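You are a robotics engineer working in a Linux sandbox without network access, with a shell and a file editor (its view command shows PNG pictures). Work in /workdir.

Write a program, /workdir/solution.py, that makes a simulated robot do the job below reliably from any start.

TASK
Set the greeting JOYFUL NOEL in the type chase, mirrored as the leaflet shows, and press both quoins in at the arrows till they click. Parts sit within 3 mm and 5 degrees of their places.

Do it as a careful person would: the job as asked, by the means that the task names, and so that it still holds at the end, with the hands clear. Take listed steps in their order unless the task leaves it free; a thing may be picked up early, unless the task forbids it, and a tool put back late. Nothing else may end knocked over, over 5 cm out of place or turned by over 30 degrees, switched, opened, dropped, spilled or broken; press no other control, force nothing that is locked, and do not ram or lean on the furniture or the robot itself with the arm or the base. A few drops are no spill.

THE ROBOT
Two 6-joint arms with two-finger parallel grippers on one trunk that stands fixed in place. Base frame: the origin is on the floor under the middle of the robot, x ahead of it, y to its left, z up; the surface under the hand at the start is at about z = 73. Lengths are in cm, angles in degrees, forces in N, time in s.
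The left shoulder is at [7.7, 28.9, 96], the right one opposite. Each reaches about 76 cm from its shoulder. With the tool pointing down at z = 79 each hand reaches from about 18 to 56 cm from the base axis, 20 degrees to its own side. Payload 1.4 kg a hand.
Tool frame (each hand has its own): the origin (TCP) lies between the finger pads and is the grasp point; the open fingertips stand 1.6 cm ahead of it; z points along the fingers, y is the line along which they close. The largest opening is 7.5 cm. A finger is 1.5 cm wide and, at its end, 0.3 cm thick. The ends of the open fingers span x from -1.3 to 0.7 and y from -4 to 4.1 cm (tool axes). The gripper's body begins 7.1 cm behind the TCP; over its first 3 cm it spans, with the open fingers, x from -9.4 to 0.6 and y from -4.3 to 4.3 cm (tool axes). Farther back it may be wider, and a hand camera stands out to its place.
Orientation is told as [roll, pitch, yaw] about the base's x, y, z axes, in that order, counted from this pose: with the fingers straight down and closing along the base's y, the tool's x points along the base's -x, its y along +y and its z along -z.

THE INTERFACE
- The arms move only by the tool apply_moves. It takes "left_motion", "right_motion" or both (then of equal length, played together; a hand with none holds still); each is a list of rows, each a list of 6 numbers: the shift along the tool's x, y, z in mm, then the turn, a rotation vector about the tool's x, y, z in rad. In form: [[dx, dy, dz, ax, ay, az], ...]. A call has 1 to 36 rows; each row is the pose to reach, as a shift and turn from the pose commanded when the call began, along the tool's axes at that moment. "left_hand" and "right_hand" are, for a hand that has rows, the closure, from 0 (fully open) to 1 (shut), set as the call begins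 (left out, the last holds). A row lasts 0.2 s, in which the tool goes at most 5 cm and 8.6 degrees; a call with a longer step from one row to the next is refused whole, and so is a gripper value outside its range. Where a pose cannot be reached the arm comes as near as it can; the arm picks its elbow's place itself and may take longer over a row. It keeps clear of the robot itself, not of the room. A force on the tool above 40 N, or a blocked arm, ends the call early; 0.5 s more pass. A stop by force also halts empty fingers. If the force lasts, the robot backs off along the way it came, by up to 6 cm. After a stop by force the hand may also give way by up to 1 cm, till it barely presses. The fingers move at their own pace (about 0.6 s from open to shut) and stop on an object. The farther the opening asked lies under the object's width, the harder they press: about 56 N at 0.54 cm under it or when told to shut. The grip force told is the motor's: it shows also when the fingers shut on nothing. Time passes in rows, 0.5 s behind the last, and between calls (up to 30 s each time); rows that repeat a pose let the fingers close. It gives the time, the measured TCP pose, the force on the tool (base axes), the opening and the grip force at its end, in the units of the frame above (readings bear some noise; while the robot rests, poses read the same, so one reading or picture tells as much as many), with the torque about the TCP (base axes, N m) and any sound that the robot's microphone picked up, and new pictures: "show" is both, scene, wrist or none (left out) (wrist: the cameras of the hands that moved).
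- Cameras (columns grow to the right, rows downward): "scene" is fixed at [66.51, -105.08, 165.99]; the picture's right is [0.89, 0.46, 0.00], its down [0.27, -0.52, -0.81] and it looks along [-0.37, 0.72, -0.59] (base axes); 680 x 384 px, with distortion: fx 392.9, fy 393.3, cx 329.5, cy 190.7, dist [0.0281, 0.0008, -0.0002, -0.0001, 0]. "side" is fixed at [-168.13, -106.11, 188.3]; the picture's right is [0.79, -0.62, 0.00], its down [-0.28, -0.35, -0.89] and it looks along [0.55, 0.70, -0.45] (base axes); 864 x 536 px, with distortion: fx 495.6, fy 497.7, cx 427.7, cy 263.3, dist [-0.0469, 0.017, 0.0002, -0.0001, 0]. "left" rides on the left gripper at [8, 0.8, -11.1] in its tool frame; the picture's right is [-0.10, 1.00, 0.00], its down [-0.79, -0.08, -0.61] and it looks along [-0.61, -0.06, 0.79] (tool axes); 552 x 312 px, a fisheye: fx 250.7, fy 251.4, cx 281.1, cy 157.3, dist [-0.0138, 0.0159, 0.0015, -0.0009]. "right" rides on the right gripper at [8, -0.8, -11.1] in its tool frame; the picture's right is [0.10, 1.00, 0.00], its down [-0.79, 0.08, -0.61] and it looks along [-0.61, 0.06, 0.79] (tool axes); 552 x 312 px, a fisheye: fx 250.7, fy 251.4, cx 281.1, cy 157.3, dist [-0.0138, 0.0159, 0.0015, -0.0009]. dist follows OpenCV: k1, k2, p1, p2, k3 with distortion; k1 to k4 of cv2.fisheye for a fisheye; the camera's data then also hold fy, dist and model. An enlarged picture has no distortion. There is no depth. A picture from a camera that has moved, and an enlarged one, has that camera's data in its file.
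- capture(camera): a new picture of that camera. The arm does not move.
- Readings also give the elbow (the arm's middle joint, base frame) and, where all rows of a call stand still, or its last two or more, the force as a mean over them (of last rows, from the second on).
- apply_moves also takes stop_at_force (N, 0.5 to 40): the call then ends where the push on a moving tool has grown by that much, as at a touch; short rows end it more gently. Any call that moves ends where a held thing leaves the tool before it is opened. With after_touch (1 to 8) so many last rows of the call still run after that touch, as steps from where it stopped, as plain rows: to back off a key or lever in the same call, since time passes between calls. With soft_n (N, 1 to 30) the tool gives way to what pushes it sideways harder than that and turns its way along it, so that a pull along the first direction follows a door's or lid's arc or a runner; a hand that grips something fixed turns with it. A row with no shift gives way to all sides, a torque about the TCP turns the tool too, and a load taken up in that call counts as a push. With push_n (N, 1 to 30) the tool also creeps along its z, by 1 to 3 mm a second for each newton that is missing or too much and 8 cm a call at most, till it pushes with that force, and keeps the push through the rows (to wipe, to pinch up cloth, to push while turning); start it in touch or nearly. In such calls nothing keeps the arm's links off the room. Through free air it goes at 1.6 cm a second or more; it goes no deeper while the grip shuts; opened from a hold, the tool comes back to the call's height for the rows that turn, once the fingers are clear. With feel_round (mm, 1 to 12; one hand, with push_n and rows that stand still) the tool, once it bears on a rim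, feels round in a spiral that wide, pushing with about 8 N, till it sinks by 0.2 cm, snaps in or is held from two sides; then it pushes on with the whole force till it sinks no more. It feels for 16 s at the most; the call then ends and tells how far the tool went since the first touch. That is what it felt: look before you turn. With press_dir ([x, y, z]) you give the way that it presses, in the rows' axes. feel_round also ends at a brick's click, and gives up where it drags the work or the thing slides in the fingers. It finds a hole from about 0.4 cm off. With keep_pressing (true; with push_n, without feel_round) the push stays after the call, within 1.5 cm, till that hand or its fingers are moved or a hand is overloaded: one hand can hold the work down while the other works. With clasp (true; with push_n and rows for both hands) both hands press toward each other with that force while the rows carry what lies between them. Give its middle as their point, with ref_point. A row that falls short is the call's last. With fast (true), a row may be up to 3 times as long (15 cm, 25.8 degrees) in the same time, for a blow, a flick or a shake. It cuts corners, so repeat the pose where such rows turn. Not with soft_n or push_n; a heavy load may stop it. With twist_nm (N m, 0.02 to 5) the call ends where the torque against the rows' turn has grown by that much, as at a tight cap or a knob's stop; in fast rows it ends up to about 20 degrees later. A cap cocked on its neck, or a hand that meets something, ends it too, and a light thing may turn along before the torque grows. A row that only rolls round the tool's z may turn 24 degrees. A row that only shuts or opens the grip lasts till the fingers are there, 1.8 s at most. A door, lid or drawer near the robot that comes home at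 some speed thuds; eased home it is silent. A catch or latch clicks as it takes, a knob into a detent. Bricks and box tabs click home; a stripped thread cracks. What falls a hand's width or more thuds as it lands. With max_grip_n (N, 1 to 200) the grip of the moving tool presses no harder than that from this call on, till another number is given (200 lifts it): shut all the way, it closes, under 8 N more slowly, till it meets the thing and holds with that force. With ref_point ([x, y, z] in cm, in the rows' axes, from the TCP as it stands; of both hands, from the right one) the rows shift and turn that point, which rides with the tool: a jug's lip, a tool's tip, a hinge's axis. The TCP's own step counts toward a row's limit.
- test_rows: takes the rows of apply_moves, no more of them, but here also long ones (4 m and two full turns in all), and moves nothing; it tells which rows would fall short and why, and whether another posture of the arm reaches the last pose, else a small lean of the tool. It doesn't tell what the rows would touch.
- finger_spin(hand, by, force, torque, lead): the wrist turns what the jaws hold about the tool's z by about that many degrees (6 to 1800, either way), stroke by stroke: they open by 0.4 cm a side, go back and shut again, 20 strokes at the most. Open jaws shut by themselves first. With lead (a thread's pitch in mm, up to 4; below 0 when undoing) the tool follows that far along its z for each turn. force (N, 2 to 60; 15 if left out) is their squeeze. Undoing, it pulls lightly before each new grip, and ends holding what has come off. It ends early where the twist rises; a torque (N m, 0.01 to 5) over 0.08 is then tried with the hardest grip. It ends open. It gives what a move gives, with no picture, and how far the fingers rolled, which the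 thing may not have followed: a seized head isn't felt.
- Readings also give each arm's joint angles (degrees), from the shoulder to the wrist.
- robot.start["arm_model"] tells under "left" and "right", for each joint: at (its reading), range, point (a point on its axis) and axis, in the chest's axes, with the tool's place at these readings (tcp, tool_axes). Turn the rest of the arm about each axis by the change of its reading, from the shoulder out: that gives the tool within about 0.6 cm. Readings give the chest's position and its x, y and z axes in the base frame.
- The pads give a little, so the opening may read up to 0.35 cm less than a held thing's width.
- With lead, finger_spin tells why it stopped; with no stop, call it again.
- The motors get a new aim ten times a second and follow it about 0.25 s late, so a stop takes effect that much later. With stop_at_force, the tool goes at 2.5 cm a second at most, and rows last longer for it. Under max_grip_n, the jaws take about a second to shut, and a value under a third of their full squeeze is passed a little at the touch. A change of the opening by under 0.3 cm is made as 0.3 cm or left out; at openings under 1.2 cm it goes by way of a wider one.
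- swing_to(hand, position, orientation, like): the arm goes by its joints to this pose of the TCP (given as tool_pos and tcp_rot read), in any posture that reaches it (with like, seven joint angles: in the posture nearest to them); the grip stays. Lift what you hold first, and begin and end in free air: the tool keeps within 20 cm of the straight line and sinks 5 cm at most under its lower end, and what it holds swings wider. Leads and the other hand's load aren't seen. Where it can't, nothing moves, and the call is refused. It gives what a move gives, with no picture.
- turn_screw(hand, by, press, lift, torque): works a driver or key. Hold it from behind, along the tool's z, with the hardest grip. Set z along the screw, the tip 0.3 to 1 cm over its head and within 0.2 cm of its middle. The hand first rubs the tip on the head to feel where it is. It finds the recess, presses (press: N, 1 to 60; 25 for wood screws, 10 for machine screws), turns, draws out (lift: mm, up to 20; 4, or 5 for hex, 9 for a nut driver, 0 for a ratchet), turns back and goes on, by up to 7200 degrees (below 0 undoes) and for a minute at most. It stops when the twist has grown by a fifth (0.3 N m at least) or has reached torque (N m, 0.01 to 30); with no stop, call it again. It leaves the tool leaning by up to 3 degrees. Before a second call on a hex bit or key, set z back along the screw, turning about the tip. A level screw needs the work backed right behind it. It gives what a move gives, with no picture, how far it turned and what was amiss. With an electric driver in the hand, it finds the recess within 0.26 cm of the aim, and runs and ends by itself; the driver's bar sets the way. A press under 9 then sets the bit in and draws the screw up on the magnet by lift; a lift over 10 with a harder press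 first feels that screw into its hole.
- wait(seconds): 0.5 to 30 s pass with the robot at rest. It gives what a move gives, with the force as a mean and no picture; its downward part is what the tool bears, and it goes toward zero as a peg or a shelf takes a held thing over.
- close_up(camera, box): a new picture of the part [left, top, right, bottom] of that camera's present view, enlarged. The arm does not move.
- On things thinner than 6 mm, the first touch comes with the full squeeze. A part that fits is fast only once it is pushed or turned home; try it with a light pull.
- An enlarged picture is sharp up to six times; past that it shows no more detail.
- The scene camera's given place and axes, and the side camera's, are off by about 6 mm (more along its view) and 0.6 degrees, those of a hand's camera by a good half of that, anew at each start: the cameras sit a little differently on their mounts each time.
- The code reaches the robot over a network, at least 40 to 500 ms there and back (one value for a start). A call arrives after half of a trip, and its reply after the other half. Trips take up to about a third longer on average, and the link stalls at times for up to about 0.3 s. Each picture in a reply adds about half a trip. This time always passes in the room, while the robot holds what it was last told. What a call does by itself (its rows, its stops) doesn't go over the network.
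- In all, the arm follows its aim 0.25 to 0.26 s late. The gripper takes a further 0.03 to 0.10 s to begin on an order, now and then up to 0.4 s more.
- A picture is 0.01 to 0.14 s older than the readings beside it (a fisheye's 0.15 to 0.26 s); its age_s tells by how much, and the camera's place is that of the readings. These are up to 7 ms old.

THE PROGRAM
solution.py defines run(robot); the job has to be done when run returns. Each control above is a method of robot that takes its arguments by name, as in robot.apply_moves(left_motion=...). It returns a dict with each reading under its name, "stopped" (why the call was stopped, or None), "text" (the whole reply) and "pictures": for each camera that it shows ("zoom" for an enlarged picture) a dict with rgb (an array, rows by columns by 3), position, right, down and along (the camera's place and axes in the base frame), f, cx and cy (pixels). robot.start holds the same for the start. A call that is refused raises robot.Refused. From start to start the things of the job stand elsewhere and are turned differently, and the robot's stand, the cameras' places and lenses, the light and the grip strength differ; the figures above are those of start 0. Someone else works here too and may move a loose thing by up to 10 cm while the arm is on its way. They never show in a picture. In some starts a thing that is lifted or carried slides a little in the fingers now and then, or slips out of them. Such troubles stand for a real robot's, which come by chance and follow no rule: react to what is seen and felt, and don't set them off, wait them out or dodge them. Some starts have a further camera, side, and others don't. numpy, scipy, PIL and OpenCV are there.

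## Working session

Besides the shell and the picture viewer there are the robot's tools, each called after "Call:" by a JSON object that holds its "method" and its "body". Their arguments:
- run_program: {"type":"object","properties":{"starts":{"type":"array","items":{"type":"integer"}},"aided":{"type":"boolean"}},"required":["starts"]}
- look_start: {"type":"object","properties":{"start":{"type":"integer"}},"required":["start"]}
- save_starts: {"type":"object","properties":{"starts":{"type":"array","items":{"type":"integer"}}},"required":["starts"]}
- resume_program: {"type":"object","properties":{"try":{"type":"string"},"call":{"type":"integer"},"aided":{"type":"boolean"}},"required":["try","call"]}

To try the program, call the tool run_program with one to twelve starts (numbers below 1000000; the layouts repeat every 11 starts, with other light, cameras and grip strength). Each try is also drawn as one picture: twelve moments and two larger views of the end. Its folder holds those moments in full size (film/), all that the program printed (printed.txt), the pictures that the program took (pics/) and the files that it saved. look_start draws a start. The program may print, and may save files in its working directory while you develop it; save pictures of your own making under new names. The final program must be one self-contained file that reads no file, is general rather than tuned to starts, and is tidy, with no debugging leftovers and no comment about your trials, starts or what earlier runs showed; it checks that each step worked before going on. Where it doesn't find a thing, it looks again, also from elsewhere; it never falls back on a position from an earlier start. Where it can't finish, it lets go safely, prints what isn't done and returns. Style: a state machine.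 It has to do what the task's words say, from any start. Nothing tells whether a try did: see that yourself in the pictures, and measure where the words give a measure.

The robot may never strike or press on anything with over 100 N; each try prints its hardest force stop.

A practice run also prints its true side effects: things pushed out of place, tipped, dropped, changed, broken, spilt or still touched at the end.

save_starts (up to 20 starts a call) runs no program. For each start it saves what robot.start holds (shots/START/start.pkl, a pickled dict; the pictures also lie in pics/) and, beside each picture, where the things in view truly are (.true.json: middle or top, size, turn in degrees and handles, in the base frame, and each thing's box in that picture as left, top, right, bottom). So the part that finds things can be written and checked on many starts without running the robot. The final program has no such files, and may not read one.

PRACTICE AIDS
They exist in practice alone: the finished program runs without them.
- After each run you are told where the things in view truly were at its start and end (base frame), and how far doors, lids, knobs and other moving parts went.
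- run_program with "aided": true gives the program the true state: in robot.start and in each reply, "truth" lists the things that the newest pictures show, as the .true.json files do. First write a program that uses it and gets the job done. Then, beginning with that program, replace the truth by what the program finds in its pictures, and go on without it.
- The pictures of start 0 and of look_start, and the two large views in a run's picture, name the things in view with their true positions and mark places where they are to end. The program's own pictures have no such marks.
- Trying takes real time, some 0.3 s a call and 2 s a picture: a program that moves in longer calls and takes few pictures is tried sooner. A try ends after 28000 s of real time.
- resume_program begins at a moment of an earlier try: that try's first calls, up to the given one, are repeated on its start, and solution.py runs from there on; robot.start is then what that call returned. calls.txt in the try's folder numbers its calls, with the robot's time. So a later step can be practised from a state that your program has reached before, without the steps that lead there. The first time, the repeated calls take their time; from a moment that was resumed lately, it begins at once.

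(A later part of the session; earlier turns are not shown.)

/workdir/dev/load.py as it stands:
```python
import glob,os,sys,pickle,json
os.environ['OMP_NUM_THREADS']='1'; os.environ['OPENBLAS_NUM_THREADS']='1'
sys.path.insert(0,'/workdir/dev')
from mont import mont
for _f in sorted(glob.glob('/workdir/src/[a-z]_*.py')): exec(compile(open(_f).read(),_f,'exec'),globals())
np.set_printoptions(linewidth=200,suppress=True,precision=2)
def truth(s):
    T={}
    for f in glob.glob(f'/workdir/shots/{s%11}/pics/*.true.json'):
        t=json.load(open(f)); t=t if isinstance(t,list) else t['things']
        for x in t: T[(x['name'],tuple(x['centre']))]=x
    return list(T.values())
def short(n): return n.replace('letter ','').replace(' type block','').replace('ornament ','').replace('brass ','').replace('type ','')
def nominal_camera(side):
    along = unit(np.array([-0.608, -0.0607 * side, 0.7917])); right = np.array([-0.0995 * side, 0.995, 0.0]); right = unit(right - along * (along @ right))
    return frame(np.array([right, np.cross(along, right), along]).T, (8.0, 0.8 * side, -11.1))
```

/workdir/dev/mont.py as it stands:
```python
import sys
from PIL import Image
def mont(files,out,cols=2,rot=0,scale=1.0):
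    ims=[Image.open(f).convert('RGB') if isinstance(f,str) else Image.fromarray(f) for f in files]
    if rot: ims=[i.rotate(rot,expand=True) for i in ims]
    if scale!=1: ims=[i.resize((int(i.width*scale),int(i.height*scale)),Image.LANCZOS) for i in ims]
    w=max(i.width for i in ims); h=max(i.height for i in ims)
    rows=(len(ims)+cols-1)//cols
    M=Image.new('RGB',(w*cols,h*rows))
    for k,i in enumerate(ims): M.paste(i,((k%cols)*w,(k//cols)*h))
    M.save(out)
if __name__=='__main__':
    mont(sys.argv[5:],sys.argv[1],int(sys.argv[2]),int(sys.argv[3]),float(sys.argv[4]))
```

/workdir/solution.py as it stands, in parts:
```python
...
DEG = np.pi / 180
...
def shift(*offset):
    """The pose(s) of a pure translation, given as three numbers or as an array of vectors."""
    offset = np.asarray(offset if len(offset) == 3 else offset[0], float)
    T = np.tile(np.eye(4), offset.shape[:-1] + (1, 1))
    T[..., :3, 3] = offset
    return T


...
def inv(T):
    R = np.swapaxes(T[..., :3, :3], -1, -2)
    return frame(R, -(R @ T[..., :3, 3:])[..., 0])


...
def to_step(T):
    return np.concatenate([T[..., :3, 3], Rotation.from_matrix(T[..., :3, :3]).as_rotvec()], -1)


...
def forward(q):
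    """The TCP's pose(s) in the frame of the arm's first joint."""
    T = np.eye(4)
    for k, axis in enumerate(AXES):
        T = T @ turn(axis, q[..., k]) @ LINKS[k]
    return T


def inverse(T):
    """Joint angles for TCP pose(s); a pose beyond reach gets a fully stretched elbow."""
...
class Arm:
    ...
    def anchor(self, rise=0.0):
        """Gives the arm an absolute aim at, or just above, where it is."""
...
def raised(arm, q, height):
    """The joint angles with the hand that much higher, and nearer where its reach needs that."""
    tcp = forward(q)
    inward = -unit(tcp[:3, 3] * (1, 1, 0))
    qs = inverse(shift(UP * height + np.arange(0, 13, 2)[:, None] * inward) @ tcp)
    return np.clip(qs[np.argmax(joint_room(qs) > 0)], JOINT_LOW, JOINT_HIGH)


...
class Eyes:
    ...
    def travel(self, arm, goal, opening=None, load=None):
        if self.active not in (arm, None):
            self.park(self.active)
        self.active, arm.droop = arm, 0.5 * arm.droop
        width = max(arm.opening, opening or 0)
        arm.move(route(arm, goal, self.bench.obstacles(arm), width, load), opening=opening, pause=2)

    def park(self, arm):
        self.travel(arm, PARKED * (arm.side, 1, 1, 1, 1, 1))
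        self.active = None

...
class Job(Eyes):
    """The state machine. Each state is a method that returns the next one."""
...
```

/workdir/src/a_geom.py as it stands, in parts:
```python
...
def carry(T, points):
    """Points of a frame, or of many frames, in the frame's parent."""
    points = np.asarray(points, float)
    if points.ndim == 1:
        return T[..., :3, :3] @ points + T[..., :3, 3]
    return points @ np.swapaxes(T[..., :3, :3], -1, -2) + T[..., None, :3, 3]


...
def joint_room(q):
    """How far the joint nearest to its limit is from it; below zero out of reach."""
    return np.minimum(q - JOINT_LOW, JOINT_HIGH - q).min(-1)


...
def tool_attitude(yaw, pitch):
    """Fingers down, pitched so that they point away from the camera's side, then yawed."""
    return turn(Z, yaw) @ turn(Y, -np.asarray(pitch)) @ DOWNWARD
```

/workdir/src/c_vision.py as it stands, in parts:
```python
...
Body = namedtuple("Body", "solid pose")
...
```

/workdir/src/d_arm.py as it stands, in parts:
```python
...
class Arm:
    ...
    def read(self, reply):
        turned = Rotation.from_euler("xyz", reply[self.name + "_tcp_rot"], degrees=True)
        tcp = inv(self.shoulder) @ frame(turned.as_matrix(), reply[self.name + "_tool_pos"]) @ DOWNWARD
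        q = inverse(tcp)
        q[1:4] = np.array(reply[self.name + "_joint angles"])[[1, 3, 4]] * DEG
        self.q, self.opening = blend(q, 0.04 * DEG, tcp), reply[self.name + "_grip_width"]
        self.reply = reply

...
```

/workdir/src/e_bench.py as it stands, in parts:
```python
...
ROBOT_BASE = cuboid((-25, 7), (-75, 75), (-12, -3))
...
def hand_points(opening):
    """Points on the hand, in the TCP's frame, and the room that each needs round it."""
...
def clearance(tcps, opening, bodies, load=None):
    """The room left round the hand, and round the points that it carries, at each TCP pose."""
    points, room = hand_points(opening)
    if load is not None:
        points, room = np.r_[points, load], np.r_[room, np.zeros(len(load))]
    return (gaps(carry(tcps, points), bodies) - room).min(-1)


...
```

```bash
cd /workdir && cat dev/lib.py; cat dev/show.py; cat dev/t2.py; cat dev/p1.py; ls runs | tail -20; cut -c1-200 runs/020_start0/trace.txt | head -150
```

```text
exec(open('/workdir/dev/load.py').read())
import time

def cam(p): return frame(Rotation.from_matrix(np.array([p['right'],p['down'],p['along']]).T).as_matrix(),p['position'])
def draw(v,fits,k=1.8):
    im=np.clip(v.colour*k,0,255).astype(np.uint8)
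    for f in fits:
        for u in edge_marks(v,f.shape,f.pose,(),3).pixels: im[int(round(u[1])),int(round(u[0]))]=(0,255,0)
        u=v.pixels(f.pose[:3,3]); cv2.putText(im,'%s %.2f'%(f.shape.name,f.score),(int(u[0]),int(u[1])),0,.5,(255,255,0),1)
    return im
YC={0:-7,1:-2,2:-2,3:3,4:-2,5:-7,6:3,7:8,8:8,9:-2,10:-7}
def views(run):
    D=pickle.load(open(run+'/log.pkl','rb')); M={}
    for n,a in D['arms'].items():
        m=ArmModel(a['base']); m.errors=a['errors']; M[n]=(m,a['mount'])
    return [View(e['pic'],M[e['arm']][0].pose(e['q'])@M[e['arm']][1],moved(inv(M[e['arm']][1]),hand_bodies(e['opening']))) for e in D['log'] if e['kind']=='pic' and e['pic']['f']<500],M,D
def rundir(s): return f'runs/012_start{s}' if s!=2 else 'runs/011_start2'
def truths(s,yc=None): return [(short(t['name']).upper(),np.array(t['centre'])-[54.7,YC[s%11] if yc is None else yc,73.9],t['yaw'],t['tilt']) for t in truth(s) if 'chase' not in t['name']]
def judge(shape,pose,T):
    c=carry(pose,shape.hull.middle); t=min(T,key=lambda t:np.linalg.norm(t[1]-c)); e=c-t[1]
    tilt=np.degrees(np.arccos(np.clip(pose[2,2],-1,1))); yaw=np.degrees(np.arctan2(pose[1,0],pose[0,0]))
    if shape is RULE: yaw-=90
    per=180 if shape.two_way else 360; dy=(yaw-t[2]+per/2)%per-per/2 if t[3]<45 else 0
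    return t,e,dy,tilt-t[3],shape.name.upper()==t[0] and np.linalg.norm(e)<1.5 and abs(dy)<12 and abs(tilt-t[3])<15
SH={'rule':RULE,'quoin':QUOIN,'chase':CHASE,**LETTERS}
def logof(run):
    if not os.path.isdir(run): run=sorted(glob.glob(f'/workdir/runs/{run}*'))[-1]
    return pickle.load(open(run+'/log.pkl','rb'))
def viewof(e):
    return View(dict(e['pic'],rgb=cv2.imdecode(e['png'],1)),e['eye'],moved(inv(e['mount']),hand_bodies(e['opening'])))
def pics(D): return {e['n']:e for e in D['log'] if e['kind']=='pic'}
def save(ims,cols=3,name='/workdir/dev/m.png'):
    h=max(i.shape[0] for i in ims); w=max(i.shape[1] for i in ims); cols=min(cols,len(ims)); rows=-(-len(ims)//cols); M=np.zeros((rows*h,cols*w,3),np.uint8)
    for k,i in enumerate(ims): M[k//cols*h:k//cols*h+i.shape[0],k%cols*w:k%cols*w+i.shape[1]]=i
    if os.path.exists(name): os.remove(name)
    cv2.imwrite(name,M[...,::-1])
# show.py run n1 n2 ...  [raw] [guess]
exec(open('/workdir/dev/lib.py').read())
P=pics(logof(sys.argv[1])); ims=[]
for n in [int(a) for a in sys.argv[2:] if a.isdigit()]:
    e=P[n]; v=viewof(e); fits=[] if 'raw' in sys.argv else [Fit(SH[s],v.eye@T,sc,0,0) for s,T,sc in e['fits']]
    if 'parts' in sys.argv: fits+=[Fit(SH[s],T,c,0,0) for s,T,c,_ in e['parts']]
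    im=draw(v,fits,min(2.2,200/np.quantile(v.grey,.98)))
    if 'guess' in sys.argv and 'guess' in e:
        for u in edge_marks(v,SH[[f[0] for f in e['fits'] if f[0]!='chase'][-1]],v.eye@e['guess'],(),3).pixels: im[int(round(u[1])),int(round(u[0]))]=(255,0,255)
    cv2.putText(im,'#%d'%n,(5,18),0,.6,(0,255,255),2); ims.append(im)
save(ims,2 if len(ims)==4 else 3)
exec(open('/workdir/dev/lib.py').read())
P=pics(logof(sys.argv[1])); ims=[]
for n in map(int,sys.argv[2:]):
    e=P[n]; v=viewof(e); s,T,sc=[f for f in e['fits'] if f[0]!='chase'][-1]
    u=v.pixels((v.eye@T)[:3,3]).astype(int); h=int(2.3*v.focal/np.linalg.norm(T[:3,3])); u=u.clip(h,551-h); k=520/(2*h)
    g=v.colour[u[1]-h:u[1]+h,u[0]-h:u[0]+h]; im=cv2.resize(np.uint8(255*np.clip(g/np.quantile(g,.9),0,1)**.7),(520,520),interpolation=cv2.INTER_CUBIC)
    for col,TT in (((255,0,255),e['guess']),((0,255,0),T)):
        for p in edge_marks(v,SH[s],v.eye@TT,(),4).pixels: cv2.circle(im,tuple(np.int32((p+.5-u+h)*k)),1,col,-1)
    cv2.putText(im,'#%d %.2f'%(n,sc),(5,18),0,.6,(0,255,255),2); ims.append(im)
save(ims)
exec(open('/workdir/dev/lib.py').read())
from multiprocessing import Pool
S={'rule':RULE,'quoin':QUOIN,**LETTERS}
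def world(s):
    V,M,D=views(rundir(s))
    class R: start=pickle.load(open(f'/workdir/shots/{s}/start.pkl','rb'))
    j=Job(R)
    for a in j.arms: a.model,a.mount=M[a.name]
    A=[d for d in pickle.load(open('dev/ev2.pkl','rb')) if d['s']==s and d['ok']]
    for t in truths(s):
        L=[d for d in A if np.allclose(d['t'][1],t[1])]
        if L: d=max(L,key=lambda d:d['score']*min(d['px'],25)); j.bench.parts.append(Part(S[d['n']],d['pose'],1))
        else: j.bench.parts.append(Part(S[t[0]],shift(t[1])@turn(Z,(t[2] if abs(t[2])<90 else t[2]-180)*DEG)@ON_SIDES[1]@shift(0,0,-.15),1))
    return j
def att(T):
    return '(%.0f,%.0f y%.0f p%.0f r%.0f)'%(*T[:2,3],np.degrees(np.arctan2(-T[0,1],T[1,1])),np.degrees(np.arctan2(-T[2,0],-T[2,2])),np.degrees(np.arcsin(T[2,1])))
def one(s):
    cv2.setNumThreads(1); j=world(s); P=Planner(j.arms,j.bench); out=[]; t0=time.time(); n=0
    for slot in FORME:
        msg=slot.shape.name+':'; P.aim(slot)
        for k in range(4):
            pk=min([P.best_pick(p) for p in j.bench.parts if p.shape is slot.shape and p.slot is None],key=lambda p:p.cost)
            if not np.isfinite(pk.cost): msg+=' NOPICK'; part=pk.part; break
            part=pk.part; j.bench.parts.remove(part); d=P.best_drop(pk.arm,pk.hold); n+=1
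            msg+=' %s%.1f %s%s'%(pk.arm.name[0],pk.cost,att(part.pose@pk.grip),'SKEW' if distance(pk.grip,pk.hold)[1]>.01 else '')
            j.bench.parts.append(part)
            if d.pose is None: msg+=' NODROP'; break
            msg+='>'+att(d.pose@pk.hold)
            if d.into_slot: msg+=' IN h%.2f tip%.2f'%(d.pose[2,3]-slot.pose[2,3],carry(pk.hold,TIP)[2]); break
            ax=d.pose[:3,np.abs(d.pose[2,:3]).argmax()]; part.pose=frame(Rotation.from_rotvec(np.cross(ax*np.sign(ax[2]),UP)*1.004).as_matrix()@d.pose[:3,:3],d.pose[:3,3])
        part.pose=slot.pose; part.slot=slot; out.append(msg)
    return s,n,time.time()-t0,out
if __name__=='__main__':
  for s,n,t,out in Pool(2).map(one,[int(a) for a in sys.argv[2:]] or range(11)):
    print('start',s,n,'picks %.0fs'%t)
    for m in out:
        if sys.argv[1]=='all' or any(k in m for k in sys.argv[1].split(',')): print('  ',m)
012_start10
012_start3
012_start4
012_start5
012_start6
012_start7
012_start8
012_start9
013_start0
014_start0
014_start5
015_start0
015_start5
016_start0
016_start5
017_start0
018_start0
018_start5
019_start0
020_start0
GET_READY t0 #0 
SURVEY t71 #14 
SEARCH t119 #26 []
CHOOSE t119 #26 E(-10.70,7.16,0.92|120 t0)0.73 O(10.78,8.43,1.02|-173 t0)0.61 U(-2.57,-15.51,1.02|-55 t5)0.71 O(11.50,-0.51,1.22|-19 t1)0.61 star(-12.53,1.51,1.16|-138 t1)0.72 F(-15.76,-16.23,0.93|-11
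TAKE t119 #26 L(-10.12,-23.14,1.05|-1 t0) right 1.6 (-10.1,-22.5,0.7 y89 p35 r0) open 4.8
   track #27 L s0.83 v1.00 [-0.57  4.6   1.64  0.39  0.42  0.25]
   grip 0.00 -> 2.50 56.0
CARRY t143 #27 
   track #28 L s0.00 v0.91 [ 0.52 -0.07 -2.29 -0.08  1.73  0.  ]
   learn #28 r s0.86 v0.30 [-0.67 -0.02 -0.43 -0.06 -0.02 -0.12] -> [-0.26 -0.02  0.11 -0.08  0.03 -0.06]
INSERT t147 #28 L(3.66,6.52,1.55|-90 t0) (4.2,6.5,1.2 y-0 p35 r0) cost 0.1
   settle 1 [-0.95  0.07 -0.94  0.01  0.28  0.08] droop [0. 0. 0. 0. 0. 0.]
   slide [ 0.44  0.73  2.72  0.2  -0.12  0.01] part z 2.07
   slide [ 0.42  0.29  1.78  0.18 -0.08  0.  ] part z 1.38
   grip 3.10 -> 3.09 0.2
NUDGE t156 #28 
CHECK t164 #28 
   learn #29 r s0.68 v0.84 [ 0.01  0.47 -0.45 -0.   -0.14 -0.04] -> [ 0.01  0.09 -0.1   0.03 -0.1  -0.03]
   track #29 L s0.96 v1.00 [-0.27  0.52 -0.13  1.04 -0.19 -0.01]
   CHECK L [-0.27  0.52 -0.13] lean 1.1 L(3.63,7.44,1.54|-90 t1)
TAKE t168 #29 U(-2.57,-15.51,1.02|-55 t5) right 1.5 (-3.1,-15.9,0.7 y35 p25 r-1) open 4.8
   track #30 U s0.00 v1.00 [-0.28  1.06  0.03 -0.97 -0.19  2.76]
INSPECT t175 #30 U(-2.57,-15.51,1.02|-55 t5) 0.21
   learn #31 r s0.88 v0.26 [-1.01  1.39 -0.1   0.14 -0.01  0.1 ] -> [-0.65  0.85 -0.38  0.17  0.11  0.14]
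LOST t179 #31 U(-2.57,-15.51,1.02|-55 t5) 0.04
SEARCH t179 #31 ['U']
TAKE t187 #33 U(-11.01,-18.05,1.03|-55 t0) right 1.9 (-10.7,-17.8,0.9 y35 p30 r0) open 3.8
   track #34 U s0.82 v1.00 [-0.45  2.55  1.1   0.48  0.    0.6 ]
   grip 0.00 -> 2.50 55.7
CARRY t198 #34 
   track #35 U s0.26 v0.88 [-0.36  0.09 -0.05 -0.48 -0.05  0.02]
   learn #35 r s0.99 v0.34 [-0.65 -0.66  0.57  0.14  0.17  0.16] -> [-0.61 -0.62  0.55  0.15  0.2   0.15]
INSERT t201 #35 U(3.66,3.92,1.55|-90 t0) (4.1,3.9,1.4 y-0 p30 r0) cost 0.1
   settle 1 [-1.59 -0.16  1.22  0.24  0.24  0.07] droop [0. 0. 0. 0. 0. 0.]
   slide [-1.97 -0.08 -0.63 -0.13  0.44  0.08] part z 1.73
   slide [-0.72 -1.04  3.1  -0.12  0.25  0.08] part z 1.51
   grip 3.10 -> 3.09 0.1
NUDGE t210 #35 
CHECK t217 #35 
   learn #36 r s0.69 v0.86 [ 0.39 -0.31 -0.06  0.11 -0.01 -0.04] -> [ 0.21 -0.17 -0.05  0.09 -0.03 -0.03]
   track #36 U s0.94 v0.99 [ 0.84  0.29 -0.01  1.2  -0.72 -0.26]
   CHECK U [ 0.84  0.29 -0.01] lean 1.4 U(3.74,4.82,1.55|-90 t1)
TAKE t222 #36 F(-15.68,-15.97,0.94|-119 t21) right 2.4 (-15.6,-15.9,0.6 y-38 p44 r10) open 6.0 SKEW
   track #37 F s0.93 v1.00 [-0.96 -1.22 -0.22 -0.68  0.42 -0.37]
   grip 0.00 -> 2.50 56.1
CARRY t236 #37 
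   track #38 F s0.24 v0.90 [ 4.94  0.04  0.1  -0.1   8.17 -0.17]
   learn #38 r s0.98 v0.33 [-0.73  0.4   0.31  0.16  0.15  0.29] -> [-0.63  0.36  0.35  0.13  0.2   0.23]
INSERT t239 #38 F(3.66,1.32,1.55|-90 t0) (3.6,1.3,1.2 y-0 p25 r0) cost 0.2
   settle 1 [-0.31  0.44 -1.88 -0.04  0.17 -0.2 ] droop [ 0.01 -0.07 -0.06  0.08  0.07  0.07]
   slide [ 1.68 -0.24  7.76  0.08 -0.24 -0.05] part z 2.58
   settle 1 [ 0.09  0.67 -0.45 -0.04  0.07  0.  ] droop [ 0.01 -0.07 -0.06  0.08  0.07  0.07]
   slide [ 1.92  0.16  1.76  0.15 -0.49 -0.2 ] part z 1.98
   slide [ 1.23  1.75  6.94  0.15 -0.5  -0.1 ] part z 1.90
   grip 3.10 -> 3.09 0.0
NUDGE t252 #38 
CHECK t258 #38 
   learn #39 r s0.68 v0.79 [ 0.09  0.14 -0.4   0.03 -0.1   0.01] -> [ 0.06  0.08 -0.29  0.04 -0.1   0.01]
   track #39 F s0.98 v0.88 [-0.15  0.47  0.25  1.25  0.25  0.19]
   CHECK F [-0.15  0.47  0.25] lean 1.3 F(3.64,2.24,1.58|-90 t1)
TAKE t263 #39 Y(-9.97,20.81,1.25|-11 t0) right 1.5 (-10.1,20.2,0.9 y79 p30 r0) open 4.8
   track #40 Y s0.66 v1.00 [-0.07  2.73  1.79 -0.02  0.19 -0.22]
   grip 0.00 -> 2.50 55.7
CARRY t278 #40 
   track #41 Y s0.37 v0.78 [-1.17  0.01 -3.19 -0.1   0.01  0.2 ]
   learn #41 r s0.96 v0.32 [-0.94 -0.55  1.08 -0.21  0.71 -0.32] -> [-0.68 -0.22  0.62 -0.18  0.59 -0.25]
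INSERT t282 #41 Y(3.66,-1.28,1.55|-90 t0) (3.1,-1.3,0.9 y0 p30 r-0) cost 0.1
   settle 1 [-1.17 -0.15 -1.45 -0.01  0.24  0.11] droop [ 0. -0. -0.  0.  0.  0.]
   slide [-0.84  0.72 -0.84 -0.07  0.26  0.07] part z 1.71
   slide [-0.31 -0.35  2.66 -0.08  0.3   0.07] part z 1.46
   grip 3.10 -> 3.09 0.0
NUDGE t291 #41 
CHECK t298 #41 
   learn #42 r s0.67 v0.74 [-0.23 -0.27 -1.93 -0.18  1.07  0.02] -> [-0.24 -0.26 -1.8  -0.19  1.04  0.01]
   track #42 Y s0.97 v0.97 [ 0.89  0.44  0.03  1.37 -1.1  -0.26]
   CHECK Y [0.89 0.44 0.03] lean 1.8 Y(3.75,-0.37,1.55|-90 t2)
TAKE t302 #42 O(11.50,-0.51,1.22|-19 t1) right 2.6 (11.0,-0.3,1.5 y-19 p45 r-0) open 6.0
   track #43 O s0.70 v1.00 [ 0.93  0.53  0.74 -0.01 -0.08  0.08]
   grip 0.00 -> 3.67 55.9
CARRY t321 #43 
   track #44 O s0.49 v0.88 [ 0.47  0.05 -0.51  0.2  -0.08 -0.25]
   learn #44 r s0.72 v0.55 [ 0.35  0.24  0.57  0.1   0.11 -0.03] -> [ 0.16  0.14  0.18  0.08  0.04 -0.07]
INSERT t326 #44 O(3.66,-3.88,1.80|90 t0) (3.7,-4.4,2.1 y90 p45 r0) cost 0.5
   settle 2 [ 0.22  0.35 -2.69 -0.11  0.11  0.12] droop [-0.01 -0.46  0.69 -0.42 -0.11  0.03]
   slide [ 0.66  1.14  0.29  0.42 -0.31 -0.23] part z 1.84
   slide [ 0.66  0.74  3.44  0.51 -0.29 -0.23] part z 1.81
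   grip 4.30 -> 4.26 0.1
NUDGE t336 #44 
CHECK t346 #44 
   learn #45 r s0.65 v0.70 [-0.18  0.   -1.97 -0.15  1.08 -0.  ] -> [-0.21 -0.   -1.82 -0.15  1.04 -0.01]
   track #45 O s0.97 v1.00 [ 0.33  0.2   1.06  1.4   0.03 -0.1 ]
   CHECK O [0.33 0.2  1.06] lean 1.4 O(3.69,-2.99,1.66|-90 t1)
TAKE t350 #45 J(1.26,18.46,1.05|15 t1) left 2.6 (1.1,19.1,0.8 y-75 p20 r1) open 4.8
   track #46 J s0.84 v1.00 [-0.68 -0.45 -0.62 -0.37 -0.1   0.  ]
   grip 0.00 -> 2.50 56.2
CARRY t368 #46 
   track #47 J s0.64 v0.82 [ 0.3  -0.19 -3.68  0.02 -0.01  0.32]
PUT_DOWN t371 #47 J(-26.00,-12.00,0.10|75 t0) (-26.5,-11.9,-0.5 y-15 p20 r-0) cost 1.3
   INTERRUPTED out of reach open 2.5 (-26.6,-11.8,3.5 y-15 p20 r-0)
   interrupted: out of reach
RECOVER t374 #47 
CARRY t375 #47 
   track #48 J s0.58 v0.83 [ 0.1   0.1  -0.17 -0.17  0.18 -0.11]
PUT_DOWN t377 #48 J(-26.00,-12.00,0.10|75 t0) (-26.5,-11.9,-0.5 y-15 p20 r-0) cost 1.6
   INTERRUPTED out of reach open 2.5 (-26.6,-11.9,3.4 y-15 p20 r-0)
   interrupted: out of reach
RECOVER t379 #48 
CARRY t380 #48 
   track #49 J s0.70 v0.78 [-1.76 -0.23  2.01  0.35 -0.73  0.23]
PUT_DOWN t382 #49 J(-26.00,-12.00,0.10|75 t0) (-26.7,-11.8,-0.4 y-15 p19 r0) cost 1.6
   INTERRUPTED out of reach open 2.5 (-26.5,-12.0,3.3 y-15 p20 r0)
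   interrupted: out of reach
RECOVER t384 #49 
CARRY t386 #49 
   track #50 J s0.48 v0.82 [ 1.85  0.14 -2.1  -0.08  0.79  0.03]
PUT_DOWN t387 #50 J(-26.00,-12.00,0.10|60 t0) (-26.4,-11.8,-0.5 y-30 p20 r-0) cost 1.5
   INTERRUPTED out of reach open 2.5 (-26.6,-11.6,2.5 y-29 p20 r0)
   interrupted: out of reach
RECOVER t389 #50 
CARRY t391 #50 
   track #51 J s0.61 v0.82 [-0.07  0.02  0.08 -0.07 -0.13 -0.1 ]
PUT_DOWN t392 #51 J(-26.00,-12.00,0.10|75 t0) (-26.5,-11.9,-0.5 y-15 p20 r-0) cost 1.6
   INTERRUPTED out of reach open 2.5 (-26.4,-11.7,3.4 y-15 p20 r0)
   interrupted: out of reach
RECOVER t395 #51 
CARRY t396 #51 
   track #52 J s0.66 v0.78 [-1.83 -0.21  2.13  0.3  -0.61  0.23]
PUT_DOWN t398 #52 J(-26.00,-12.00,0.10|75 t0) (-26.7,-11.8,-0.3 y-14 p19 r0) cost 1.6
   INTERRUPTED out of reach open 2.5 (-26.5,-11.8,3.5 y-15 p20 r0)
   interrupted: out of reach
RECOVER t400 #52 
CARRY t401 #52 
   track #53 J s0.59 v0.80 [ 1.91  0.21 -2.19 -0.23  0.8  -0.21]
PUT_DOWN t403 #53 J(-26.00,-12.00,0.10|60 t0) (-26.4,-11.8,-0.5 y-30 p20 r-0) cost 1.5
   INTERRUPTED out of reach open 2.5 (-26.6,-11.6,2.7 y-29 p20 r0)
   interrupted: out of reach
RECOVER t405 #53 
CARRY t407 #53 
   track #54 J s0.74 v0.82 [-0.34 -0.04  0.45  0.11 -0.19 -0.06]
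PUT_DOWN t409 #54 J(-26.00,-4.00,0.10|105 t0) (-26.5,-4.1,-0.5 y15 p20 r0) cost 1.6
   INTERRUPTED out of reach open 2.5 (-26.4,-4.3,3.4 y15 p20 r-0)
   interrupted: out of reach
RECOVER t411 #54 
CARRY t413 #54 
   track #55 J s0.62 v0.78 [-1.74 -0.23  1.95 -0.04 -0.77 -0.09]
PUT_DOWN t415 #55 J(-26.00,-12.00,0.10|75 t0) (-26.7,-11.8,-0.3 y-15 p19 r0) cost 1.6
   INTERRUPTED out of reach open 2.5 (-26.4,-12.0,3.5 y-14 p20 r0)
   interrupted: out of reach
RECOVER t417 #55 
CARRY t419 #55 
```

```bash
cd /workdir && ls runs/020_start0 | head -20; sed -n 1,5p runs/020_start0/calls.txt | cut -c1-300; grep -n -i "reach" runs/020_start0/calls.txt | head -3 | cut -c1-400; grep -l "test_rows" dev/*.py; grep -rh -i "out of reach\|fall short\|falls short" runs/*/printed.txt | cut -c1-400 | sort | uniq -c | sort -rn | head -10
```

```text
calls.txt
film
film.png
log.pkl
pics
printed.txt
solution.py
trace.txt
1 0.8 s swing_to
2 4.9 s apply_moves
3 5.8 s swing_to
4 8.4 s apply_moves
5 10.9 s apply_moves
      6 <run_path>.Interrupted: out of reach
      1 right hand out of reach, approached as far as the arm can: row 2 (row 2: the arm can't take that pose from this posture; short by 1.1 cm and 0.0 degrees)
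      1 left hand out of reach, approached as far as the arm can: row 3 (row 3: the arm can't take that pose from this posture; short by 1.7 cm and 5.0 degrees)
      1 left hand out of reach, approached as far as the arm can: row 1 (row 1: the arm can't take that pose from this posture; short by 2.9 cm and 6.0 degrees)
```

View /workdir/start0/pics/000_scene.png

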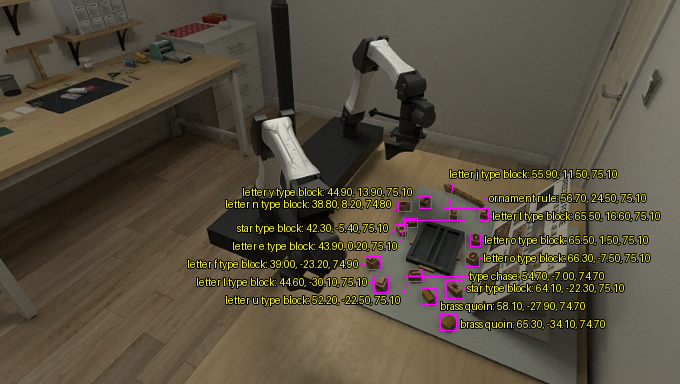

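```bash
cd /workdir && cat src/build.py && cat > dev/x1.py <<'EOF'

def run(robot):
    j = Job(robot)
    for arm in j.arms:
        arm.anchor(1.0); j.park(arm)
    arm = j.arms[0]
    q0 = np.array([-66.9,64,49,55,-15,-54])*DEG
    j.travel(arm, raised(arm, q0, 8))
    out = []
    def test(qs):
        rows = to_step(inv(forward(arm.aim)) @ forward(np.array(qs))) * (10,10,10,1,1,1)
        r = robot.test_rows(left_motion=rows.tolist())
        return r
    T = forward(q0)
    for dz in (2, 0, -1, -2, -4, -6):
        q = inverse(shift(0,0,dz) @ T)
        r = test([q]); print(dz, np.round(q/DEG), np.round((arm.shoulder @ forward(q))[:3,3],1), r['text'][:600], list(r.keys()) if dz==2 else '')
EOF
python src/build.py dev/x1.py && tail -5 solution.py
```

```text
import glob,sys
files=sorted(glob.glob('/workdir/src/[a-z]_*.py'))+(['/workdir/src/hooks.py'] if 'dev' in sys.argv else [])+[a for a in sys.argv[1:] if a.endswith('.py')]
src=''.join(open(f).read() for f in files); compile(src,'solution.py','exec'); open('/workdir/solution.py','w').write(src); print(len(src.splitlines()),'lines')
1784 lines
        return r
    T = forward(q0)
    for dz in (2, 0, -1, -2, -4, -6):
        q = inverse(shift(0,0,dz) @ T)
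        r = test([q]); print(dz, np.round(q/DEG), np.round((arm.shoulder @ forward(q))[:3,3],1), r['text'][:600], list(r.keys()) if dz==2 else '')
```

Call:
{"method": "run_program", "body": {"starts": [0]}}

```text
start 0: the program ran to its end; ended at 16 s after 11 calls; force stops 0; side effects: none; picture: runs/021_start0/film.png
truly, at the start (base frame, cm): letter j type block middle [55.9, 11.5, 75.1], turned 15.0 degrees; letter o type block middle [66.3, -7.5, 75.1], turned -19.0 degrees; letter y type block middle [44.9, 13.9, 75.1], turned -12.0 degrees; letter f type block middle [39.0, -23.2, 74.9], turned -116.0 degrees; letter u type block middle [52.2, -22.5, 75.1], turned -54.0 degrees; letter l type block middle [65.5, 16.6, 75.1], turned 4.0 degrees; star type block middle [64.1, -22.3, 75.1], turned -122.0 degrees; letter n type block middle [38.8, 8.2, 74.8], turned 98.0 degrees; letter o type block middle [65.5, 1.5, 75.1], turned 7.0 degrees; letter e type block middle [43.9, 0.2, 75.1], turned 120.0 degrees; letter l type block middle [44.6, -30.1, 75.1], turned 0.0 degrees; star type block middle [42.3, -5.4, 75.1], turned -138.0 degrees; ornament rule middle [56.7, 24.5, 75.1], turned -22.0 degrees; brass quoin middle [58.1, -27.9, 74.7], turned 53.0 degrees; brass quoin middle [65.3, -34.1, 74.7], turned -22.0 degrees; type chase middle [54.7, -7.0, 74.7], turned -90.0 degrees
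truly, at the end (base frame, cm): letter j type block middle [55.9, 11.5, 75.1], turned 15.0 degrees; letter o type block middle [66.3, -7.5, 75.1], turned -19.0 degrees; letter y type block middle [44.9, 13.9, 75.1], turned -12.0 degrees; letter f type block middle [39.0, -23.2, 74.9], turned -116.0 degrees; letter u type block middle [52.2, -22.5, 75.1], turned -54.0 degrees; letter l type block middle [65.5, 16.6, 75.1], turned 4.0 degrees; star type block middle [64.1, -22.3, 75.1], turned -122.0 degrees; letter n type block middle [38.8, 8.2, 74.8], turned 98.0 degrees; letter o type block middle [65.5, 1.5, 75.1], turned 7.0 degrees; letter e type block middle [43.9, 0.2, 75.1], turned 120.0 degrees; letter l type block middle [44.6, -30.1, 75.1], turned 0.0 degrees; star type block middle [42.3, -5.4, 75.1], turned -138.0 degrees; ornament rule middle [56.7, 24.5, 75.1], turned -22.0 degrees; brass quoin middle [58.1, -27.9, 74.7], turned 53.0 degrees; brass quoin middle [65.3, -34.1, 74.7], turned -22.0 degrees; type chase middle [54.7, -7.0, 74.7], turned -90.0 degrees
2 [-67.  63.  46.  59. -15. -54.] [ 27.7 -18.6  81.1] every row is in reach ['stopped', 'text', 'every row is in reach', 'pictures']
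0 [-67.  64.  49.  55. -15. -54.] [ 27.7 -18.6  79.1] every row is in reach 
-1 [-67.  65.  50.  53. -15. -54.] [ 27.7 -18.6  78.1] left hand would fall short: row 1 (row 1: the arm would meet the robot's body; short by 0.8 cm and 0.0 degrees; no clear posture reaches the last pose from here; it does with the tool turned by [-8.0, 12.0, -4.0] degrees about the base axes) 
-2 [-67.  65.  51.  52. -15. -54.] [ 27.7 -18.6  77.1] left hand would fall short: row 1 (row 1: the arm would meet the robot's body; short by 1.8 cm and 0.0 degrees; no clear posture reaches the last pose from here; it does with the tool turned by [-8.0, 12.0, -4.0] degrees about the base axes) 
-4 [-67.  67.  52.  49. -15. -54.] [ 27.7 -18.6  75.1] left hand would fall short: row 1 (row 1: the arm would meet the robot's body; short by 3.9 cm and 0.0 degrees; no clear posture reaches the last pose from here; it does with the tool turned by [-8.0, 12.0, -4.0] degrees about the base axes) 
-6 [-67.  69.  53.  46. -15. -54.] [ 27.7 -18.6  73.1] left hand would fall short: row 1 (row 1: the arm would meet the robot's body; short by 5.9 cm and 0.0 degrees; no clear posture reaches the last pose from here; it does with the tool turned by [-8.0, 12.0, -4.0] degrees about the base axes)
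```

```bash
cd /workdir && cat > dev/x1.py <<'EOF'

def run(robot):
    import pickle
    j = Job(robot)
    for arm in j.arms:
        arm.anchor(1.0); j.park(arm)
    out = []
    rng = np.random.default_rng(0)
    for arm in j.arms:
        j.travel(arm, np.array([-20*arm.side, 25, 70, 65, 0, 0])*DEG)
        n = 0
        while n < 350:
            T = shift(rng.uniform(17, 36), rng.uniform(-45, 45), rng.uniform(73, 88)) @ tool_attitude(rng.uniform(-np.pi, np.pi), rng.uniform(-30, 55)*DEG)
            q = inverse(inv(arm.shoulder) @ T)
            if joint_room(q) < 0: continue
            g = clearance(T, 7.5, [Body(ROBOT_BASE, arm.shoulder)])
            if g > 7 and rng.random() > .15 or g < -2: continue
            rows = to_step(inv(forward(arm.aim)) @ forward(np.array([q]))) * (10,10,10,1,1,1)
            try: r = robot.test_rows(**{arm.name+'_motion': rows.tolist()})['text']
            except robot.Refused as e: r = 'REF ' + str(e)
            out.append((arm.name, T, q, r)); n += 1
    pickle.dump(out, open('probe.pkl', 'wb'))
EOF
python src/build.py dev/x1.py
```

```text
1789 lines
```

Call:
{"method": "run_program", "body": {"starts": [0]}}

```text
start 0: the program ran to its end; ended at 113 s after 707 calls; force stops 0; side effects: none; picture: runs/022_start0/film.png
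truly, at the start (base frame, cm): letter j type block middle [55.9, 11.5, 75.1], turned 15.0 degrees; letter o type block middle [66.3, -7.5, 75.1], turned -19.0 degrees; letter y type block middle [44.9, 13.9, 75.1], turned -12.0 degrees; letter f type block middle [39.0, -23.2, 74.9], turned -116.0 degrees; letter u type block middle [52.2, -22.5, 75.1], turned -54.0 degrees; letter l type block middle [65.5, 16.6, 75.1], turned 4.0 degrees; star type block middle [64.1, -22.3, 75.1], turned -122.0 degrees; letter n type block middle [38.8, 8.2, 74.8], turned 98.0 degrees; letter o type block middle [65.5, 1.5, 75.1], turned 7.0 degrees; letter e type block middle [43.9, 0.2, 75.1], turned 120.0 degrees; letter l type block middle [44.6, -30.1, 75.1], turned 0.0 degrees; star type block middle [42.3, -5.4, 75.1], turned -138.0 degrees; ornament rule middle [56.7, 24.5, 75.1], turned -22.0 degrees; brass quoin middle [58.1, -27.9, 74.7], turned 53.0 degrees; brass quoin middle [65.3, -34.1, 74.7], turned -22.0 degrees; type chase middle [54.7, -7.0, 74.7], turned -90.0 degrees
truly, at the end (base frame, cm): letter j type block middle [55.9, 11.5, 75.1], turned 15.0 degrees; letter o type block middle [66.3, -7.5, 75.1], turned -19.0 degrees; letter y type block middle [44.9, 13.9, 75.1], turned -12.0 degrees; letter f type block middle [39.0, -23.2, 74.9], turned -116.0 degrees; letter u type block middle [52.2, -22.5, 75.1], turned -54.0 degrees; letter l type block middle [65.5, 16.6, 75.1], turned 4.0 degrees; star type block middle [64.1, -22.3, 75.1], turned -122.0 degrees; letter n type block middle [38.8, 8.2, 74.8], turned 98.0 degrees; letter o type block middle [65.5, 1.5, 75.1], turned 7.0 degrees; letter e type block middle [43.9, 0.2, 75.1], turned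 120.0 degrees; letter l type block middle [44.6, -30.1, 75.1], turned 0.0 degrees; star type block middle [42.3, -5.4, 75.1], turned -138.0 degrees; ornament rule middle [56.7, 24.5, 75.1], turned -22.0 degrees; brass quoin middle [58.1, -27.9, 74.7], turned 53.0 degrees; brass quoin middle [65.3, -34.1, 74.7], turned -22.0 degrees; type chase middle [54.7, -7.0, 74.7], turned -90.0 degrees
```

```bash
cd /workdir && cat dev/load.py; cat > dev/x2.py <<'EOF'
exec(open('/workdir/dev/lib.py').read())
import re
O=pickle.load(open('runs/022_start0/probe.pkl','rb'))
c=Counter(re.sub(r'[-\d.]+','#',r)[:130] for _,_,_,r in O)
for k,v in c.most_common(): print(v,k)
sh=lambda n: shift(6,30 if n=='left' else -30,96)
rows=[]
for n,T,q,r in O:
    g=clearance(T,7.5,[Body(ROBOT_BASE,sh(n))]); bad='body' in r or 'other' in r
    rows.append((g,bad,n,T,q,r))
for lo in range(-2,12):
    s=[x for x in rows if lo<=x[0]<lo+1]; print(lo,len(s),sum(x[1] for x in s))
for g,bad,n,T,q,r in sorted(rows,key=lambda x:-x[0]*x[1])[:12]:
    pts,room=hand_points(7.5); P=carry(T,pts); k=np.argmin(P[:,0])
    print('%.1f'%g,n,T[:3,3].round(0),(q/DEG).round(),pts[k],P[k].round(1),r[40:140])
EOF
python dev/x2.py
```

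```text
import glob,os,sys,pickle,json
os.environ['OMP_NUM_THREADS']='1'; os.environ['OPENBLAS_NUM_THREADS']='1'
sys.path.insert(0,'/workdir/dev')
from mont import mont
for _f in sorted(glob.glob('/workdir/src/[a-z]_*.py')): exec(compile(open(_f).read(),_f,'exec'),globals())
np.set_printoptions(linewidth=200,suppress=True,precision=2)
def truth(s):
    T={}
    for f in glob.glob(f'/workdir/shots/{s%11}/pics/*.true.json'):
        t=json.load(open(f)); t=t if isinstance(t,list) else t['things']
        for x in t: T[(x['name'],tuple(x['centre']))]=x
    return list(T.values())
def short(n): return n.replace('letter ','').replace(' type block','').replace('ornament ','').replace('brass ','').replace('type ','')
def nominal_camera(side):
    along = unit(np.array([-0.608, -0.0607 * side, 0.7917])); right = np.array([-0.0995 * side, 0.995, 0.0]); right = unit(right - along * (along @ right))
    return frame(np.array([right, np.cross(along, right), along]).T, (8.0, 0.8 * side, -11.1))
501 every row is in reach
100 right hand would fall short: row # (row #: the arm would meet the robot's body; short by # cm and # degrees; no clear posture reac
98 left hand would fall short: row # (row #: the arm would meet the robot's body; short by # cm and # degrees; no clear posture reach
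1 right hand would fall short: row # (row #: the arm would meet the robot's body; short by # cm and # degrees; another posture of th
-2 58 49
-1 84 52
0 76 44
1 78 29
2 82 19
3 78 5
4 79 1
5 57 0
6 12 0
7 0 0
8 0 0
9 0 0
10 0 0
11 0 0
4.8 left [30. 14. 74.] [-44.  24. 141.   4. -31. -70.] [ 10.4   2.2 -12.1] [15.2  8.8 78.9] : the arm would meet the robot's body; short by 1.9 cm and 3.0 degrees; no clear posture reaches the
3.9 left [26. 16. 76.] [-45.  20. 140.  21.  -0.  70.] [-8.7  -5.95 -4.6 ] [16.6 10.9 80.6] : the arm would meet the robot's body; short by 0.3 cm and 1.0 degrees; no clear posture reaches the
3.5 right [ 22. -41.  76.] [-42.  12. 150.  15.   3.  50.] [-8.7  -5.95 -4.6 ] [ 15.8 -49.1  81.3] 1: the arm would meet the robot's body; short by 1.3 cm and 4.0 degrees; no clear posture reaches th
3.4 left [23. -3. 79.] [-70.  62.  64.  75.  -9.  23.] [-8.7  -5.95 -4.6 ] [ 16.  -12.2  79.4] : the arm would meet the robot's body; short by 0.9 cm and 2.0 degrees; no clear posture reaches the
3.1 right [ 24. -16.  75.] [ 36.  17. 147.  12. -18. -78.] [-8.7   5.95 -4.6 ] [ 15.7 -12.2  81.7] 1: the arm would meet the robot's body; short by 1.1 cm and 3.0 degrees; no clear posture reaches th
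3.1 left [23. -1. 75.] [-69.  55.  82.  56.  -9.  32.] [-8.7  -5.95 -4.6 ] [15.5 -9.5 77.4] : the arm would meet the robot's body; short by 1.6 cm and 4.0 degrees; no clear posture reaches the
2.9 right [23. 21. 74.] [ 69.  65.  60.  38. -17. -43.] [-8.7   5.95 -4.6 ] [15.3 23.8 81.5] 1: the arm would meet the robot's body; short by 2.5 cm and 5.0 degrees; no clear posture reaches th
2.9 left [25. 14. 73.] [-52.  29. 137.  16.  -5.  69.] [-8.7  -5.95 -4.6 ] [15.5  9.5 77. ] : the arm would meet the robot's body; short by 1.7 cm and 5.0 degrees; no clear posture reaches the
2.8 left [24. 32. 82.] [ 33.   2. 149.  34.  15. -71.] [-8.7   5.95 -4.6 ] [16.2 39.7 83.8] : the arm would meet the robot's body; short by 0.7 cm and 2.0 degrees; no clear posture reaches the
2.8 right [22.  5. 74.] [66. 49. 91. 38. -0. -4.] [ 0.65  5.95 -4.6 ] [16.4  6.3 78.4] 1: the arm would meet the robot's body; short by 0.6 cm and 1.0 degrees; no clear posture reaches th
2.8 right [26.  8. 74.] [ 65.  40. 113.   0.  13.  24.] [ 10.4   2.2 -12.1] [12.9  0.2 79.4] 1: the arm would meet the robot's body; short by 5.0 cm and 3.0 degrees; no clear posture reaches th
2.6 right [ 27. -16.  76.] [ 48.  20. 143.  17.  36.  89.] [ 10.4  -2.2 -12.1] [13.8 -7.6 79.5] 1: the arm would meet the robot's body; short by 5.7 cm and 12.0 degrees; no clear posture reaches t
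```

```bash
cd /workdir && cat >> dev/x2.py <<'EOF'
pts,room=hand_points(7.5)
P=np.array([carry(x[3],pts) for x in rows]); bad=np.array([x[1] for x in rows])
res=[]
for xm in np.arange(8,19,1.):
  for z0 in np.arange(70,88,1.):
    for z1 in np.arange(84,97,2.):
      for ym in (35,38,41,45,75):
        b=np.stack([P[...,0]-xm,np.abs(P[...,1])-ym,np.abs(P[...,2]-(z0+z1)/2)-(z1-z0)/2],-1)
        g=(np.linalg.norm(np.maximum(b,0),axis=-1)+np.minimum(b.max(-1),0)-room).min(1)
        th=g[bad].max(); res.append(((g[~bad]<th).sum(),xm,z0,z1,ym,th))
for r in sorted(res)[:12]: print(r)
EOF
python dev/x2.py | tail -12
```

```text
(np.int64(175), np.float64(10.0), np.float64(70.0), np.float64(90.0), 41, np.float64(6.223258926288327))
(np.int64(175), np.float64(10.0), np.float64(71.0), np.float64(90.0), 41, np.float64(6.223258926288327))
(np.int64(175), np.float64(10.0), np.float64(72.0), np.float64(90.0), 41, np.float64(6.223258926288327))
(np.int64(175), np.float64(10.0), np.float64(73.0), np.float64(90.0), 41, np.float64(6.223258926288327))
(np.int64(175), np.float64(10.0), np.float64(74.0), np.float64(90.0), 41, np.float64(6.223258926288327))
(np.int64(175), np.float64(10.0), np.float64(75.0), np.float64(90.0), 41, np.float64(6.223258926288327))
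(np.int64(175), np.float64(10.0), np.float64(76.0), np.float64(90.0), 41, np.float64(6.223258926288327))
(np.int64(175), np.float64(10.0), np.float64(77.0), np.float64(90.0), 41, np.float64(6.223258926288327))
(np.int64(175), np.float64(10.0), np.float64(78.0), np.float64(90.0), 41, np.float64(6.223258926288327))
(np.int64(175), np.float64(10.0), np.float64(79.0), np.float64(90.0), 41, np.float64(6.223258926288327))
(np.int64(177), np.float64(9.0), np.float64(70.0), np.float64(90.0), 41, np.float64(7.223258926288327))
(np.int64(177), np.float64(9.0), np.float64(71.0), np.float64(90.0), 41, np.float64(7.223258926288327))
```

```bash
cd /workdir && python - <<'EOF'
exec(open('/workdir/dev/lib.py').read())
O=pickle.load(open('runs/022_start0/probe.pkl','rb'))
Q=np.array([o[2] for o in O]); bad=np.array(['body' in o[3] for o in O]); T=forward(Q)
from scipy.optimize import minimize
def room(p,T):
    c=p[:12].reshape(3,4)
    pts=np.array([(x,s*y,z) for x,y,z,r in c for s in (1,-1)]); r=np.repeat(c[:,3],2)
    P=carry(T,pts)
    b=np.stack([P[...,0]-6,np.abs(P[...,2]-p[12])-p[13]],-1)
    return (np.linalg.norm(np.maximum(b,0),axis=-1)+np.minimum(b.max(-1),0)-r).min(-1)
p0=np.array([9,1,-11,5, -6,4,-6,5, -2,4,-4,4, -12,4.])
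f=lambda p: np.logaddexp(0,room(p,T)*np.where(bad,1,-1)*1.5).sum()+0.01*((p-p0)**2).sum()
r=minimize(f,p0,method='Powell'); r=minimize(f,r.x); print(r.x,r.fun); g=room(r.x,T)
print('miss',(g[bad]>0).sum(),g[bad].max(),'false',(g[~bad]<0).sum(),(g[~bad]<g[bad].max()).sum())
for k in np.argsort(-g*bad)[:6]: print(g[k].round(1),O[k][0],O[k][1][:3,3],(Q[k]/DEG).round(),O[k][3][75:110])
print()
for k in np.argsort(g*~bad)[:6]: print(g[k].round(1),O[k][0],O[k][1][:3,3],(Q[k]/DEG).round())
EOF
```

```text
[ 10.6    2.03 -11.96   2.95  -8.     5.28  -6.55   5.04  -1.72   1.97  -2.46   8.3  -14.66   2.58] 99.2287354189017
miss 16 4.302921005135644 false 15 304
4.3 left [22.25 30.68 86.57] [  4. -12. 142.  47.  -0.  -5.] dy; short by 1.3 cm and 1.0 degrees
1.0 right [22.26  5.04 73.87] [66. 49. 91. 38. -0. -4.] ody; short by 0.6 cm and 1.0 degree
0.9 right [ 19.93 -40.19  84.97] [-36. -19. 150.  36.  -4. -17.] ody; short by 6.2 cm and 6.0 degree
0.7 right [ 27.07 -23.66  83.2 ] [ 38.  -2. 146.  34.  42.  88.] ody; short by 0.4 cm and 1.0 degree
0.7 right [ 19.26 -37.12  87.61] [-28. -30. 150.  47.   8.  28.] ody; short by 1.5 cm and 3.0 degree
0.5 right [ 20.81 -40.75  73.07] [-39.  32. 135.  24.  -1.   7.] ody; short by 1.7 cm and 3.0 degree

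-3.0 right [ 17.49 -44.35  82.87] [-53.  27. 119.  60.  -1.   3.]
-2.0 left [23.01 44.9  73.95] [ 56.  22. 146.  15.  34.  96.]
-1.6 left [24.32 43.47 83.8 ] [ 62.  20. 127.  49.  23. -52.]
-1.3 left [23.85 19.16 85.22] [-62.   5. 140.  44. -25.  67.]
-1.1 right [ 24.62 -44.56  78.41] [-56.  22. 133.  33. -12.  58.]
-0.8 left [20.19 44.09 83.13] [ 51.  20. 123.  53.   4. -13.]
```

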